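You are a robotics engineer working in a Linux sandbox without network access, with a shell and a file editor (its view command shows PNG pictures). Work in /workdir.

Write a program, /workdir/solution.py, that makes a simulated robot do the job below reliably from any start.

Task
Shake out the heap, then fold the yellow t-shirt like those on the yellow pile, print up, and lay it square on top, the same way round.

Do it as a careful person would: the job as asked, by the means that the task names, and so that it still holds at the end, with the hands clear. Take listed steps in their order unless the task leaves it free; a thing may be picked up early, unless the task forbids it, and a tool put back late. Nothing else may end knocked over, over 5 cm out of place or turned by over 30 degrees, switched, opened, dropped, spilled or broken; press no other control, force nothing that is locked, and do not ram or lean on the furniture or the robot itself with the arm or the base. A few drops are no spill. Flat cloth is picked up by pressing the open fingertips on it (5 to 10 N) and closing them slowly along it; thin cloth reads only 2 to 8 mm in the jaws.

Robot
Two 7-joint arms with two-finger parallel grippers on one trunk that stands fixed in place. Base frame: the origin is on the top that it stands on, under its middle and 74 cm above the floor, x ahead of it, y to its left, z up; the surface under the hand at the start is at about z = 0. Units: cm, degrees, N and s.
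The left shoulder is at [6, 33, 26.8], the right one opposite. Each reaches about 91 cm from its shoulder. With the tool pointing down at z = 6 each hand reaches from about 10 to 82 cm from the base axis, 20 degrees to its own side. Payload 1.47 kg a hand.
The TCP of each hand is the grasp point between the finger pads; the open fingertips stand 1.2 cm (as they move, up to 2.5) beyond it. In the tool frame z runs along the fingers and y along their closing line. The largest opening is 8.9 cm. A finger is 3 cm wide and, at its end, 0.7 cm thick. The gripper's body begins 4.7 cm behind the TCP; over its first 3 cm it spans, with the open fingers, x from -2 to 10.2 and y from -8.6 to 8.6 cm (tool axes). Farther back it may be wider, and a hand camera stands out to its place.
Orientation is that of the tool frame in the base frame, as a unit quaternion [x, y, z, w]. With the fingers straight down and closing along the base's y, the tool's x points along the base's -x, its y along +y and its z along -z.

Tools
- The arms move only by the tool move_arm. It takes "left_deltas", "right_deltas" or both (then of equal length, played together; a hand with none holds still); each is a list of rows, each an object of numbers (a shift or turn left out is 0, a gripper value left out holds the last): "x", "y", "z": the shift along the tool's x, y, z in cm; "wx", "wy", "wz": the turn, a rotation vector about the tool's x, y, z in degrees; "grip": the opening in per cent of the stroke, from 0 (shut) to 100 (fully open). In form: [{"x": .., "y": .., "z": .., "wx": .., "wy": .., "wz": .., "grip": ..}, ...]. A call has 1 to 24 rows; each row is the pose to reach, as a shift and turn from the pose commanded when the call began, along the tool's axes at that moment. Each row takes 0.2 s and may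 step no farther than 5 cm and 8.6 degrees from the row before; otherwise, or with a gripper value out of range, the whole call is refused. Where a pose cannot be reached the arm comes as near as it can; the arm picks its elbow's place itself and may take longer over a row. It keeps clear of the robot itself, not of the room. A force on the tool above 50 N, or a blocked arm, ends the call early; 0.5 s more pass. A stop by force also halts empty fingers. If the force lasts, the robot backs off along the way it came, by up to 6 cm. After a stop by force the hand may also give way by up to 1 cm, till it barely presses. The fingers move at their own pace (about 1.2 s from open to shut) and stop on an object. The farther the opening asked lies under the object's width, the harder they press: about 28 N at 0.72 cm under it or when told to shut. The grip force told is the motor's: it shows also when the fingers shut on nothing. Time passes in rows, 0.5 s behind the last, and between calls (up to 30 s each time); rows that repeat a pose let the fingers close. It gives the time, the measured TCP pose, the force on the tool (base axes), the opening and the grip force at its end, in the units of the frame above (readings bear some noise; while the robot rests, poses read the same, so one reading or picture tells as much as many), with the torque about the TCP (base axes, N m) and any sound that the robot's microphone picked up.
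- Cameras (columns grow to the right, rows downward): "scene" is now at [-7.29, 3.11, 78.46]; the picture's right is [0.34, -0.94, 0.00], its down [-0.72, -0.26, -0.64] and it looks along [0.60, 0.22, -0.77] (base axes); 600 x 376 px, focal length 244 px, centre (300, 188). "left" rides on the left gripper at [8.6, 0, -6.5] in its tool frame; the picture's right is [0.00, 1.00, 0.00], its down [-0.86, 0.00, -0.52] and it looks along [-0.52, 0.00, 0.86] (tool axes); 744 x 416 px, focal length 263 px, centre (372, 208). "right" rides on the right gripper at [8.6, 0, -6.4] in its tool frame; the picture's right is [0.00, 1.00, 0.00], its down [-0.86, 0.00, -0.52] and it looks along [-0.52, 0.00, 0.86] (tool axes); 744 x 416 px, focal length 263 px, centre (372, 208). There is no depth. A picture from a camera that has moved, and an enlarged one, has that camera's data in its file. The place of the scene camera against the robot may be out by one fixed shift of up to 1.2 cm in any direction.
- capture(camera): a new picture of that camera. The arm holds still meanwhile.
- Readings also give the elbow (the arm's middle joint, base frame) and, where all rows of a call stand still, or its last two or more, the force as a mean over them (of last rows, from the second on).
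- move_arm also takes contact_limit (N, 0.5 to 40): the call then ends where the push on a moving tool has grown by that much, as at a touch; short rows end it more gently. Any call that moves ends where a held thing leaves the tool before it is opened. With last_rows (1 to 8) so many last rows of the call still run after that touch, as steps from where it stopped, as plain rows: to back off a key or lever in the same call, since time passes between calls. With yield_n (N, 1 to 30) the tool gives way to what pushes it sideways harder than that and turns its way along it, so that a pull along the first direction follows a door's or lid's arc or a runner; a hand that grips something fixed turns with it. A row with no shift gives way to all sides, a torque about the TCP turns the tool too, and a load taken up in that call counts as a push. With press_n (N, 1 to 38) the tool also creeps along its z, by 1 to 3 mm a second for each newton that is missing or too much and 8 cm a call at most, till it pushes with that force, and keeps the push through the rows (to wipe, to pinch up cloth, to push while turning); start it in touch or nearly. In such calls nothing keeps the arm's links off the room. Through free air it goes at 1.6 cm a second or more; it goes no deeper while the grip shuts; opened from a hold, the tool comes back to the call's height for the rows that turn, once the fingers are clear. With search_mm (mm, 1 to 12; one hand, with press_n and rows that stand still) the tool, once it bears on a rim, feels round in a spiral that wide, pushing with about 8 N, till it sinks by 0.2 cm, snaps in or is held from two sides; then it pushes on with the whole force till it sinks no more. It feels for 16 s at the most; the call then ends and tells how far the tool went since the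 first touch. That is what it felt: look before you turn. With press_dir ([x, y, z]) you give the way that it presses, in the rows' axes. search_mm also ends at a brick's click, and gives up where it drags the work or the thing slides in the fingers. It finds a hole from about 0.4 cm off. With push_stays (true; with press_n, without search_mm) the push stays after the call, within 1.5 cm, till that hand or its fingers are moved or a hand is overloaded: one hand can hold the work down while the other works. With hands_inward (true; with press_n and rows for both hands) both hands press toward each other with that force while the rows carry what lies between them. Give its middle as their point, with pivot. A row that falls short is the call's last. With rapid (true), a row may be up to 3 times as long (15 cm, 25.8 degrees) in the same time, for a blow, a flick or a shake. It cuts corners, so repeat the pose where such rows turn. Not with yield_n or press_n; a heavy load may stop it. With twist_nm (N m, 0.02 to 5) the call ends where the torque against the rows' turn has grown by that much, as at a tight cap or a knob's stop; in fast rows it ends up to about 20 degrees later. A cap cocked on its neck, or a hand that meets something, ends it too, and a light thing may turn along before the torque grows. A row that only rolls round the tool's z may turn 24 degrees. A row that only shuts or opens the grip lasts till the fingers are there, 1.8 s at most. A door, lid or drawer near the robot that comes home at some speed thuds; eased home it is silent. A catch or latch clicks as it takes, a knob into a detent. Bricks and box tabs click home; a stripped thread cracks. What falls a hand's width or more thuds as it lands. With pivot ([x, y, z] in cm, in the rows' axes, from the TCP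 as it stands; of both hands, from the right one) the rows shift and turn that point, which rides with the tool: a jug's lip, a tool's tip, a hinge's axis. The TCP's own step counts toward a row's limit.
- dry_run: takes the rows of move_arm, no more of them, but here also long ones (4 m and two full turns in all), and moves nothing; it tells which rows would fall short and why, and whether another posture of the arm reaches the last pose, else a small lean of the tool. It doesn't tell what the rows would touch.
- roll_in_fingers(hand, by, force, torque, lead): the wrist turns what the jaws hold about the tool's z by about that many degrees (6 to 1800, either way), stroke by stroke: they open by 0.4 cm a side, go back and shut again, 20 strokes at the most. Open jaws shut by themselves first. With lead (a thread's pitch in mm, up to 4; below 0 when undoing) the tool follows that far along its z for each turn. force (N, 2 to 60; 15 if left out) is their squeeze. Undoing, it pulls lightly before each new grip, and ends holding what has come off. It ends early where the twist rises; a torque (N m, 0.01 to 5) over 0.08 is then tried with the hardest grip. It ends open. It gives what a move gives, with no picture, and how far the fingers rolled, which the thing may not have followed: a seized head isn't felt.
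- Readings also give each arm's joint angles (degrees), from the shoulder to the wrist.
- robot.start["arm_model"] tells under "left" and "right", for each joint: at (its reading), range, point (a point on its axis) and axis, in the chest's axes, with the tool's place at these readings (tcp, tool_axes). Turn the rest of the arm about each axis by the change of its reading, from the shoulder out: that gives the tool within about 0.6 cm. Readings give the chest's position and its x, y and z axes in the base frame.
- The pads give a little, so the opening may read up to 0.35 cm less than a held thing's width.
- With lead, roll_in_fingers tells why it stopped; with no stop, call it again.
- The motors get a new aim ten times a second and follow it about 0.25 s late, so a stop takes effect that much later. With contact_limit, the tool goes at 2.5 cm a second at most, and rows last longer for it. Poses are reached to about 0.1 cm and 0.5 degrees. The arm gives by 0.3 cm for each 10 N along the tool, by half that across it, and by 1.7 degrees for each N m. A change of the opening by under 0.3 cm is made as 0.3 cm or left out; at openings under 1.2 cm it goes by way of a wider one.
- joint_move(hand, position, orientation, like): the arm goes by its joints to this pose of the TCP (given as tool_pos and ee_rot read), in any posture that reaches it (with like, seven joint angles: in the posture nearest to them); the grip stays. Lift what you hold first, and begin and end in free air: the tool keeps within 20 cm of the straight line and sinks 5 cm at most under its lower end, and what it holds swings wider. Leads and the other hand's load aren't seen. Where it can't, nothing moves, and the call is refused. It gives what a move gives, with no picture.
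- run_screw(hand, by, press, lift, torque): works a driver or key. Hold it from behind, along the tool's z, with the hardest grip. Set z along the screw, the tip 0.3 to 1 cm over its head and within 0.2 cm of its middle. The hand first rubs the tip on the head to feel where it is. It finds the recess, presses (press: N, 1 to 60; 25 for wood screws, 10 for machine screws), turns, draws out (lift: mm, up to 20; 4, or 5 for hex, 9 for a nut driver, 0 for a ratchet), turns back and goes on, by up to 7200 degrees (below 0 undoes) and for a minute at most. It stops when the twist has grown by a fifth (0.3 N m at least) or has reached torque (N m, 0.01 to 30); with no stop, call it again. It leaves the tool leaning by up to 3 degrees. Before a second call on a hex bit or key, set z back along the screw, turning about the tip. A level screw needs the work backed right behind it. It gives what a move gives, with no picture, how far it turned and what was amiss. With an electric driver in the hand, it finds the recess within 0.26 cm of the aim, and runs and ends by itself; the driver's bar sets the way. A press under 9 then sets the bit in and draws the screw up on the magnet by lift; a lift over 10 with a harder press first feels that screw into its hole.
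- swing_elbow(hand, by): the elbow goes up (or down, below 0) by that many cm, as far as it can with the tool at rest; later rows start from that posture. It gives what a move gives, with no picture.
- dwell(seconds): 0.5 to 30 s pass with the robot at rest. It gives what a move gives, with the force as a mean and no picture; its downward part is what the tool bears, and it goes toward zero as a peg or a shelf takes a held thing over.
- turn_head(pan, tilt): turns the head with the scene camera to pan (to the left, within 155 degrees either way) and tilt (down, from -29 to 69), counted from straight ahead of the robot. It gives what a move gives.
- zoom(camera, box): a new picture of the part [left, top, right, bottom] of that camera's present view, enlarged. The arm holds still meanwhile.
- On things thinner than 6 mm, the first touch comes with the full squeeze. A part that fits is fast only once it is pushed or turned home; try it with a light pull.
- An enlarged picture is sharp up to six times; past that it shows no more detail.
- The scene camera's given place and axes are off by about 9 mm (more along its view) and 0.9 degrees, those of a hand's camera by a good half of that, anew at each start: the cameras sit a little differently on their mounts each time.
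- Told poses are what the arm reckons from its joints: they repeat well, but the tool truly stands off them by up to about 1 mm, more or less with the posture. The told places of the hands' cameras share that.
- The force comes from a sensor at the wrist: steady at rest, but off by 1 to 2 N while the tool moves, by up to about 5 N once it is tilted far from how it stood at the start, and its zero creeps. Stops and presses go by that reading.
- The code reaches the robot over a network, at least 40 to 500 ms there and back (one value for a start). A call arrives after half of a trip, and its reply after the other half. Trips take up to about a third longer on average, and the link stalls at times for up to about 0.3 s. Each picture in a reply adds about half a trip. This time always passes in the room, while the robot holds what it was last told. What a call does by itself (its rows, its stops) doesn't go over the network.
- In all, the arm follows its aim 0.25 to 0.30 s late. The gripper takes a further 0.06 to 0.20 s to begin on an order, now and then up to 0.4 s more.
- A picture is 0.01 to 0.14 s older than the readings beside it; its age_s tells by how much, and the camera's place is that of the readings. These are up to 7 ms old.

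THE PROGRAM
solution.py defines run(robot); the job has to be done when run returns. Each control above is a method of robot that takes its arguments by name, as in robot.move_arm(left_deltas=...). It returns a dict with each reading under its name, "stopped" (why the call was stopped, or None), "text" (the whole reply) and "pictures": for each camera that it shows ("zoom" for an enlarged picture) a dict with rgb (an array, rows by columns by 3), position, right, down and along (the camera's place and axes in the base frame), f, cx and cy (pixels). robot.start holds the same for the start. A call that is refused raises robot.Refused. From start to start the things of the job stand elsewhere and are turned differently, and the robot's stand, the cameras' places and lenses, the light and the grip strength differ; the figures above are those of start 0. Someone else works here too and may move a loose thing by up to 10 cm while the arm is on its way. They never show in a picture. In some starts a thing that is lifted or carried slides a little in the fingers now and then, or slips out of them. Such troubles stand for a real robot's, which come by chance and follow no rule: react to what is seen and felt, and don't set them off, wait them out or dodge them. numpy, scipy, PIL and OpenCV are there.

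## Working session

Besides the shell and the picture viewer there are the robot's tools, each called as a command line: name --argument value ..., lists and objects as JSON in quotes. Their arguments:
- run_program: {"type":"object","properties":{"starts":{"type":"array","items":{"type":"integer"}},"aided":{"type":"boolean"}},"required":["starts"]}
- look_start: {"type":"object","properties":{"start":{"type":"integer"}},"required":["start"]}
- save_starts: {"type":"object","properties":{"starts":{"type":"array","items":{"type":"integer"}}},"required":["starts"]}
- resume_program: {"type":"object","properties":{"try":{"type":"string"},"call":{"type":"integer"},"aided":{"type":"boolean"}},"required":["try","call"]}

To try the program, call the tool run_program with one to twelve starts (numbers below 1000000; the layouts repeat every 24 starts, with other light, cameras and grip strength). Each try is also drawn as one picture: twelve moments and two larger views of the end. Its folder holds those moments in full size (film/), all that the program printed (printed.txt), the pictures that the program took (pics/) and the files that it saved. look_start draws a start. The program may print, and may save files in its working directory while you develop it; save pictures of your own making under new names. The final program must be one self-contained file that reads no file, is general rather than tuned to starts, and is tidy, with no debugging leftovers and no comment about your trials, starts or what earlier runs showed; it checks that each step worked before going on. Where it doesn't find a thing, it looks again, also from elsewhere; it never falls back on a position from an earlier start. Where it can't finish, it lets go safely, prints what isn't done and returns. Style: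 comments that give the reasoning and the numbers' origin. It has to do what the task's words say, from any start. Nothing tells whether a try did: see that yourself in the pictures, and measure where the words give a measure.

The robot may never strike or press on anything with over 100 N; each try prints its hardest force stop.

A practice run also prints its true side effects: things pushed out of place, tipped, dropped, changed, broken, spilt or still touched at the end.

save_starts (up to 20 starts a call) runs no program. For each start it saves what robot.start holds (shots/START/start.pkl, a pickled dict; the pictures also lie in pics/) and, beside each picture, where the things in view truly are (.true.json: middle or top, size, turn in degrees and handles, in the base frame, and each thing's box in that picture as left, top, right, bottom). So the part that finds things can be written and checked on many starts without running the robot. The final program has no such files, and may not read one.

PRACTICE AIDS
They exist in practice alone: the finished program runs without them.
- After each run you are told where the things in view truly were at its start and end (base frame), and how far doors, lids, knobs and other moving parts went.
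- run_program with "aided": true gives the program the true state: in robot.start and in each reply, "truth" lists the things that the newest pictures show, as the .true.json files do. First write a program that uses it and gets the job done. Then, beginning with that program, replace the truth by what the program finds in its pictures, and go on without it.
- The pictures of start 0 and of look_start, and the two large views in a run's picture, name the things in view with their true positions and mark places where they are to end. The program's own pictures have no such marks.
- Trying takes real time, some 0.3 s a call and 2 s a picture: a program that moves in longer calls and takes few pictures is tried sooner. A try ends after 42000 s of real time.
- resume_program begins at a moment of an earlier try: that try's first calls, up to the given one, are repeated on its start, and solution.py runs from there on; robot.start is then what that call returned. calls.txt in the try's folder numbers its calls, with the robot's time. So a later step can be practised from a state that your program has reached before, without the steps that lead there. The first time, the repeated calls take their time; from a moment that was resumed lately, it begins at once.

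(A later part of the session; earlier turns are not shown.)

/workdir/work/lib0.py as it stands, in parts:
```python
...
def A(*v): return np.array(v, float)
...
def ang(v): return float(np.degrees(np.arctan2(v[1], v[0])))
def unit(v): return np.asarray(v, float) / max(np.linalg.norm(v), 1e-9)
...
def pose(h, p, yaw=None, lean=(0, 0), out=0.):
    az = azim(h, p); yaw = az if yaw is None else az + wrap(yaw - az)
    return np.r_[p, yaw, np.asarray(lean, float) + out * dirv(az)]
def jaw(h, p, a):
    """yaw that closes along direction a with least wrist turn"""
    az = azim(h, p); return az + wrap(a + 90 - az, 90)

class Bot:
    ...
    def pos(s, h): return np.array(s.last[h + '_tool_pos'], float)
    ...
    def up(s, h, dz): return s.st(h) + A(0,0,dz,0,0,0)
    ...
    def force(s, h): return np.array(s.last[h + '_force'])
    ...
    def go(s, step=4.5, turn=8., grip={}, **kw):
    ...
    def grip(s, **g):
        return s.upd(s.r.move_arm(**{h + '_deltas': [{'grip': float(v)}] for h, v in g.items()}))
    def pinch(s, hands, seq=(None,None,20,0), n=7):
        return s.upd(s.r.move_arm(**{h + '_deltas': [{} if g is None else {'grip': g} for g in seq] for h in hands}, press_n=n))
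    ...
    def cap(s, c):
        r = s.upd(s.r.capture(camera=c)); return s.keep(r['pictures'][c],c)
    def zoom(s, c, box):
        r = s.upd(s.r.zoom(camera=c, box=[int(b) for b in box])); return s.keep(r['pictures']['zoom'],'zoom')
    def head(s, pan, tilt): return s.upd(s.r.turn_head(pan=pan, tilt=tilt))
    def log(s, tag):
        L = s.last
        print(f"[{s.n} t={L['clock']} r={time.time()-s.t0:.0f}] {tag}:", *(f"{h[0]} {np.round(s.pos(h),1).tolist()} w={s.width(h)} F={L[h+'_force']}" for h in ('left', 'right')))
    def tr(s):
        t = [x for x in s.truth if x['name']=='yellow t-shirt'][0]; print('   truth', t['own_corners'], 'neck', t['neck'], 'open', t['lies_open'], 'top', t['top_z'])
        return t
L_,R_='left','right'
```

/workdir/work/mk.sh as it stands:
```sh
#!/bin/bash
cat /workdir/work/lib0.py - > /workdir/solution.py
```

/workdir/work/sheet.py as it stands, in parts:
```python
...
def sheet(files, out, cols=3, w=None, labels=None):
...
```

View /workdir/work/a.png

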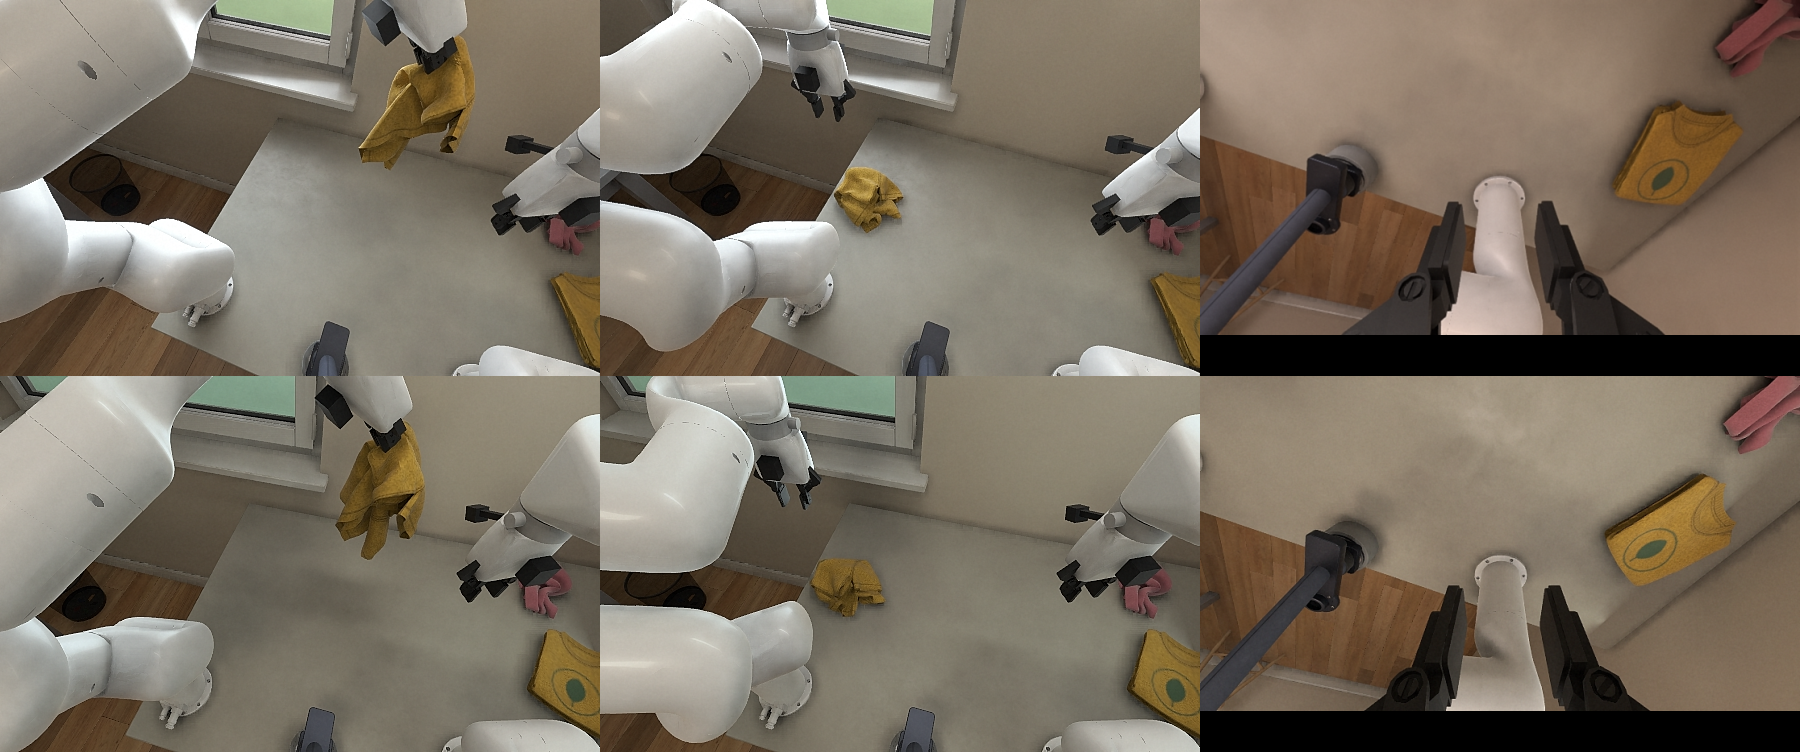

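```bash
cd /workdir; python3 -c "
import sys,glob; sys.path.insert(0,'work')
from sheet import *
a=cv2.imread(sorted(glob.glob('runs/008_start5/pics/*.png'))[3])[20:190,330:510]
b=cv2.imread(sorted(glob.glob('runs/008_start22/pics/*.png'))[3])[20:190,300:480]
c=cv2.imread('shots/1/pics/000_right.png')[85:255,380:560]
d=cv2.imread('shots/0/pics/000_right.png')[75:245,445:625]
sheet([cv2.resize(x,None,fx=3,fy=3,interpolation=cv2.INTER_CUBIC) for x in (a,b,c,d)],'work/a.png',2)
import pickle
print(pickle.load(open('runs/008_start5/p03_right.pkl','rb'))['truth'])"
```

```text
[{'name': 'yellow t-shirt', 'centre': [36.7, 30.5, 2.9], 'corners': [[34.1, 39.8, 2.4], [25.7, 25.6, 0.3], [33.9, 17.8, 0.7], [45.1, 32.7, 4.7]], 'top_z': 8.0, 'own_corners': [[26.3, 26.6, 0.2], [36.7, 27.2, 0.7], [40.4, 21.5, 0.1], [34.6, 19.1, 0.1]], 'lies_open': 0.2, 'neck': [38.6, 29.7, 0.6]}]
```

View /workdir/work/a.png

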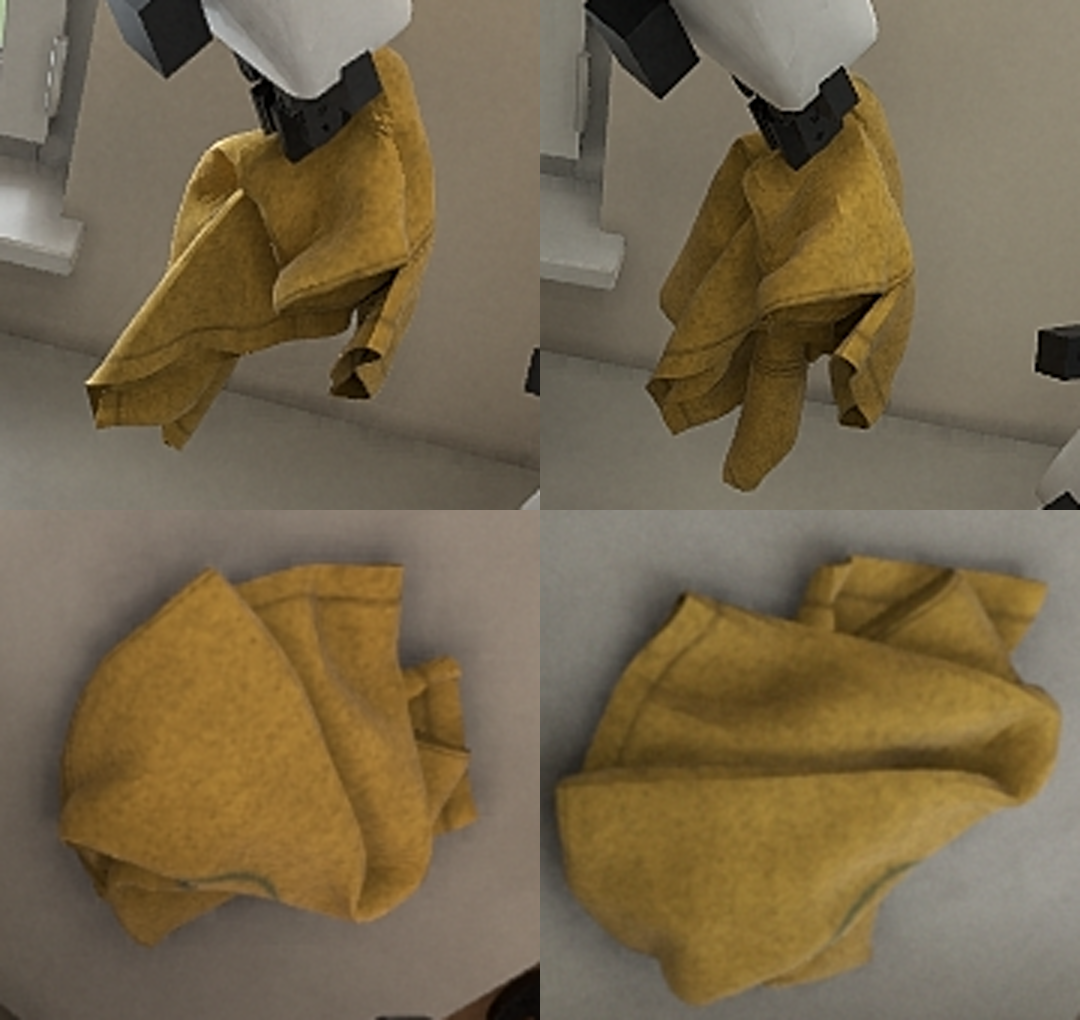

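```bash
cd /workdir; cat > work/t1.py <<'E'
import sys,glob,pickle,json; sys.path.insert(0,'work')
from sheet import *
np.set_printoptions(precision=2,suppress=True,linewidth=200)
def proj(p,P):
    d=np.array(P,float)-p['position']; z=d@p['along']
    return int(p['cx']+p['f']*(d@p['right'])/z), int(p['cy']+p['f']*(d@p['down'])/z)
def col(p,P,r=4):
    u,v=proj(p,P); H,W=p['rgb'].shape[:2]
    if not(r<u<W-r and r<v<H-r): return None
    c=np.median(p['rgb'][v-r:v+r,u-r:u+r].reshape(-1,3),0)+1
    return np.r_[c[1],np.log(c[0]/c[1]),np.log(c[2]/c[1])]
for s in range(0,28,2):
    d=pickle.load(open(f'shots/{s}/start.pkl','rb')); c=json.load(open(f'shots/{s}/pics/000_scene.true.json'))['things'][0]['centre']
    o=[]
    for k in ('scene','right'):
        p=d['pictures'][k]
        o+=[k,'cloth',col(p,c),'table',col(p,(c[0]-6,c[1]-18,0))]
    print(s,*o)
E
python3 work/t1.py; python3 -c "
import sys,glob; sys.path.insert(0,'work')
from sheet import *
ims=[]
for s in (0,11,3,13):
  for c in ('scene','left'):
    a=cv2.imread(f'shots/{s}/pics/000_{c}.png').astype('f')+4
    a=cv2.GaussianBlur(a,(0,0),1)
    rg=np.log(a[...,2]/a[...,1]); bg=np.log(a[...,0]/a[...,1])
    im=np.dstack([128+bg*150, 128-0*bg+ (rg+bg)*-200,128+rg*250]).clip(0,255).astype('uint8')
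    ims.append(im)
sheet(ims,'work/a.png',4,w=450)"
```

```text
0 scene cloth [108.5    0.23  -0.75] table [129.     0.03  -0.09] right cloth [119.     0.23  -0.79] table [121.     0.02  -0.09]
2 scene cloth [104.     0.23  -0.88] table [97.    0.03 -0.14] right cloth [117.     0.25  -0.87] table [110.     0.06  -0.14]
4 scene cloth [98.    0.32 -0.92] table [86.5   0.11 -0.21] right cloth [82.5   0.32 -0.98] table [77.   0.1 -0.2]
6 scene cloth [100.     0.27  -0.74] table [109.     0.04  -0.07] right cloth [120.     0.24  -0.76] table [128.     0.04  -0.05]
8 scene cloth [92.5   0.24 -0.84] table [99.    0.01 -0.08] right cloth [99.    0.27 -0.83] table [110.     0.05  -0.11]
10 scene cloth [81.    0.34 -0.93] table [76.    0.12 -0.2 ] right cloth [97.    0.3  -0.89] table [91.    0.1  -0.17]
12 scene cloth [140.5    0.21  -0.79] table [148.     0.01  -0.07] right cloth [155.     0.18  -0.7 ] table [171.    -0.01   0.03]
14 scene cloth [131.     0.25  -0.8 ] table [125.     0.05  -0.07] right cloth [146.     0.3   -0.84] table [141.     0.1   -0.12]
16 scene cloth [105.5    0.29  -0.9 ] table [120.     0.08  -0.15] right cloth [110.     0.3   -0.92] table None
18 scene cloth [95.    0.27 -0.79] table [138.     0.06  -0.08] right cloth [105.     0.27  -0.83] table [135.     0.06  -0.08]
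20 scene cloth [93.    0.34 -0.95] table [104.     0.13  -0.18] right cloth [109.     0.33  -0.95] table [129.     0.13  -0.18]
22 scene cloth [93.    0.25 -0.9 ] table [100.     0.06  -0.13] right cloth [100.     0.31  -0.92] table [107.     0.11  -0.16]
24 scene cloth [107.5    0.27  -0.8 ] table [112.     0.07  -0.1 ] right cloth [113.5    0.28  -0.88] table [110.5    0.08  -0.14]
26 scene cloth [108.5    0.2   -0.83] table [118.    -0.01  -0.11] right cloth [118.5    0.25  -0.88] table [121.     0.06  -0.13]
```

View /workdir/work/a.png

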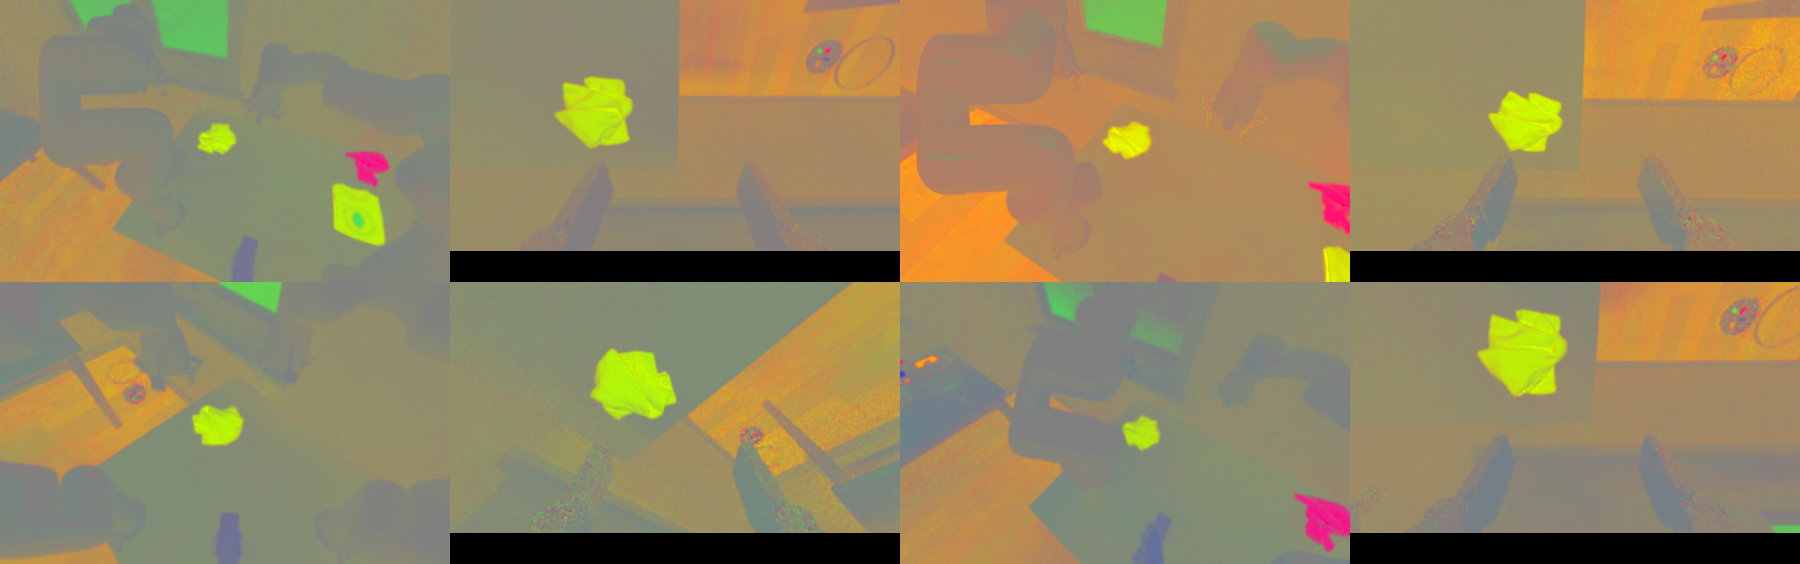

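```bash
cd /workdir; cat >> work/lib0.py <<'E'

def project(p, P):
    d = np.asarray(P, float) - p['position']; z = np.maximum(d @ p['along'], 1e-3)
    return np.stack([p['cx'] + p['f'] * (d @ p['right']) / z, p['cy'] + p['f'] * (d @ p['down']) / z], -1)
def back(p, uv, z):
    uv = np.asarray(uv, float)
    r = p['along'] + ((uv[..., :1] - p['cx']) * p['right'] + (uv[..., 1:] - p['cy']) * p['down']) / p['f']
    return p['position'] + r * ((z - p['position'][2]) / np.minimum(r[..., 2:], -1e-3))
def yellow(p):
    l = np.log(cv2.GaussianBlur(p['rgb'].astype('f'), (0, 0), 0.8) + 4)
    m = (2 * l[..., 1] - l[..., 0] - l[..., 2] > 0.3) & (l[..., 0] - l[..., 1] > -0.6) & (l[...,1] > np.log(22))
    return cv2.morphologyEx(m.astype('uint8'), cv2.MORPH_OPEN, np.ones((3, 3), 'uint8'))
def outline(p, near, z=0.5, within=30):
    cs, _ = cv2.findContours(yellow(p), cv2.RETR_EXTERNAL, cv2.CHAIN_APPROX_NONE); best = None
    for c in cs:
        if len(c) < 40: continue
        P = back(p, c[:, 0] + 0.5, z)[:, :2]
        if np.abs(P).max() > 150: continue
        a = cv2.contourArea(P.astype('f')); d = np.linalg.norm(P - near[:2], axis=1).min()
        if a > 20 and d < within and (best is None or d-a/20 < best[0]): best = (d-a/20, P)
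    return None if best is None else best[1]
def resample(P, step=0.3):
    Q = np.r_[P, P[:1]]; s = np.r_[0, np.cumsum(np.linalg.norm(np.diff(Q, axis=0), axis=1))]
    t = np.arange(0, s[-1], step); return np.c_[np.interp(t, s, Q[:, 0]), np.interp(t, s, Q[:, 1])]
def inward(P, tip, r=3.5):
    g = np.mgrid[-r:r:21j, -r:r:21j].reshape(2, -1).T; g = g[np.linalg.norm(g, axis=1) < r]
    c = P.astype('f'); ins = np.array([cv2.pointPolygonTest(c, tuple(map(float, tip + q)), False) > 0 for q in g])
    return unit(g[ins].mean(0)), ins.mean()
def zoom_on(b, x0, x1, y0, y1, z=0):
    p = b.cap('scene'); uv = project(p, [(x, y, z) for x in (x0, x1) for y in (y0, y1)])
    lo, hi = uv.min(0).clip(0), np.minimum(uv.max(0), [600, 376])
    return b.zoom('scene', [*lo, *hi])
E
work/mk.sh <<'E'
def take(b,h,tip,n,depth=1.5,op=45):
    g=tip+n*depth; y=jaw(h,g,ang(n))
    return [pose(h,(*g,9),y),pose(h,(*g,3.2),y)]
def run(robot):
    b=Bot(robot); t=b.tr(); rng=np.random.default_rng(int(abs(t['centre'][0]*1000+t['centre'][1]*10)))
    c=np.array(t['centre'])
    b.go(right=pose(R_,(30,-24,35)), left=pose(L_,(c[0],c[1],25)),grip={L_:45,R_:45},rapid=True,step=12); b.log('over')
    P=resample(outline(b.cap(L_),c,1.0)); m=P.mean(0)
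    H=cv2.convexHull(P.astype('f'))[:,0].astype(float)
    sc=[inward(P,q,3) for q in H]; k=np.argmin([s[1] for s in sc]); tip,n=H[k],sc[k][0]
    print('tip',tip,n,sc[k][1])
    b.go(left=take(b,L_,tip,n),rapid=True,step=8); b.log('low')
    b.pinch([L_],(None,0)); b.log('pinch1')
    top=pose(L_,(34,-8,62),out=40); dz=A(0,0,13,0,0,0)
    b.go(left=[b.up(L_,14),top,top-dz,top-dz,top,top],right=[pose(R_,(26,-36,35))]*6,rapid=True,step=13.1); b.log('lift')
    b.head(0,45); b.cap('scene'); b.tr()
    b.go(left=pose(L_,(34,40,12)),right=pose(R_,(34,0,28))); b.log('laid')
    P=resample(outline(b.cap(R_),A(34,15),0.5)); b.tr()
    tip=P[np.argmax(np.linalg.norm(P-b.pos(L_)[:2],axis=1))]; n,_=inward(P,tip); print('tip',tip,n)
    b.go(right=take(b,R_,tip,n),rapid=True,step=8)
    b.pinch([R_],(None,0)); b.log('pinch2'); b.tr()
    b.grip(left=45)
    top=pose(R_,(34,18,64),out=45)
    b.go(right=[b.up(R_,14),top,top-dz,top-dz,top,top],left=[pose(L_,(30,44,35))]*6,rapid=True,step=13.1); b.log('lift')
    b.cap('scene'); b.tr()
    b.go(right=pose(R_,(34,-28,12)),left=pose(L_,(34,20,28))); b.log('laid')
    P=resample(outline(b.cap(L_),A(34,0),0.5)); b.tr()
    tip=P[np.argmax(np.linalg.norm(P-b.pos(R_)[:2],axis=1))]; n,_=inward(P,tip); print('tip',tip,n)
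    b.go(left=take(b,L_,tip,n),rapid=True,step=8)
    b.pinch([L_],(None,0)); b.log('pinch3'); b.tr()
    d=np.linalg.norm(b.pos(L_)-b.pos(R_)); print('span',d)
    def pair(x,z,d): return dict(left=pose(L_,(x,d/2,z),-60),right=pose(R_,(x,-d/2,z),60))
    b.go(**pair(36,45,d)); b.log('up')
    for i in range(6):
        f=(b.force(R_)[1]-b.force(L_)[1])/2
        if f>2: break
        d+=2.5; b.go(**pair(36,45,d)); b.log('stretch %.1f'%d)
    b.cap('scene'); b.tr()
    W=[pair(36,32,d-2),pair(36,32,d-2),pair(36,45,d-2),pair(36,45,d-2),pair(50,35,d-1)]
    b.go(left=[w['left'] for w in W],right=[w['right'] for w in W],rapid=True,step=13.1)
    b.cap('scene'); b.tr()
    b.go(**pair(22,6,d-1)); b.log('flaps')
    b.head(0,60)
    zoom_on(b,15,60,-35,35); b.tr()
E
```

```text
(no output)
```

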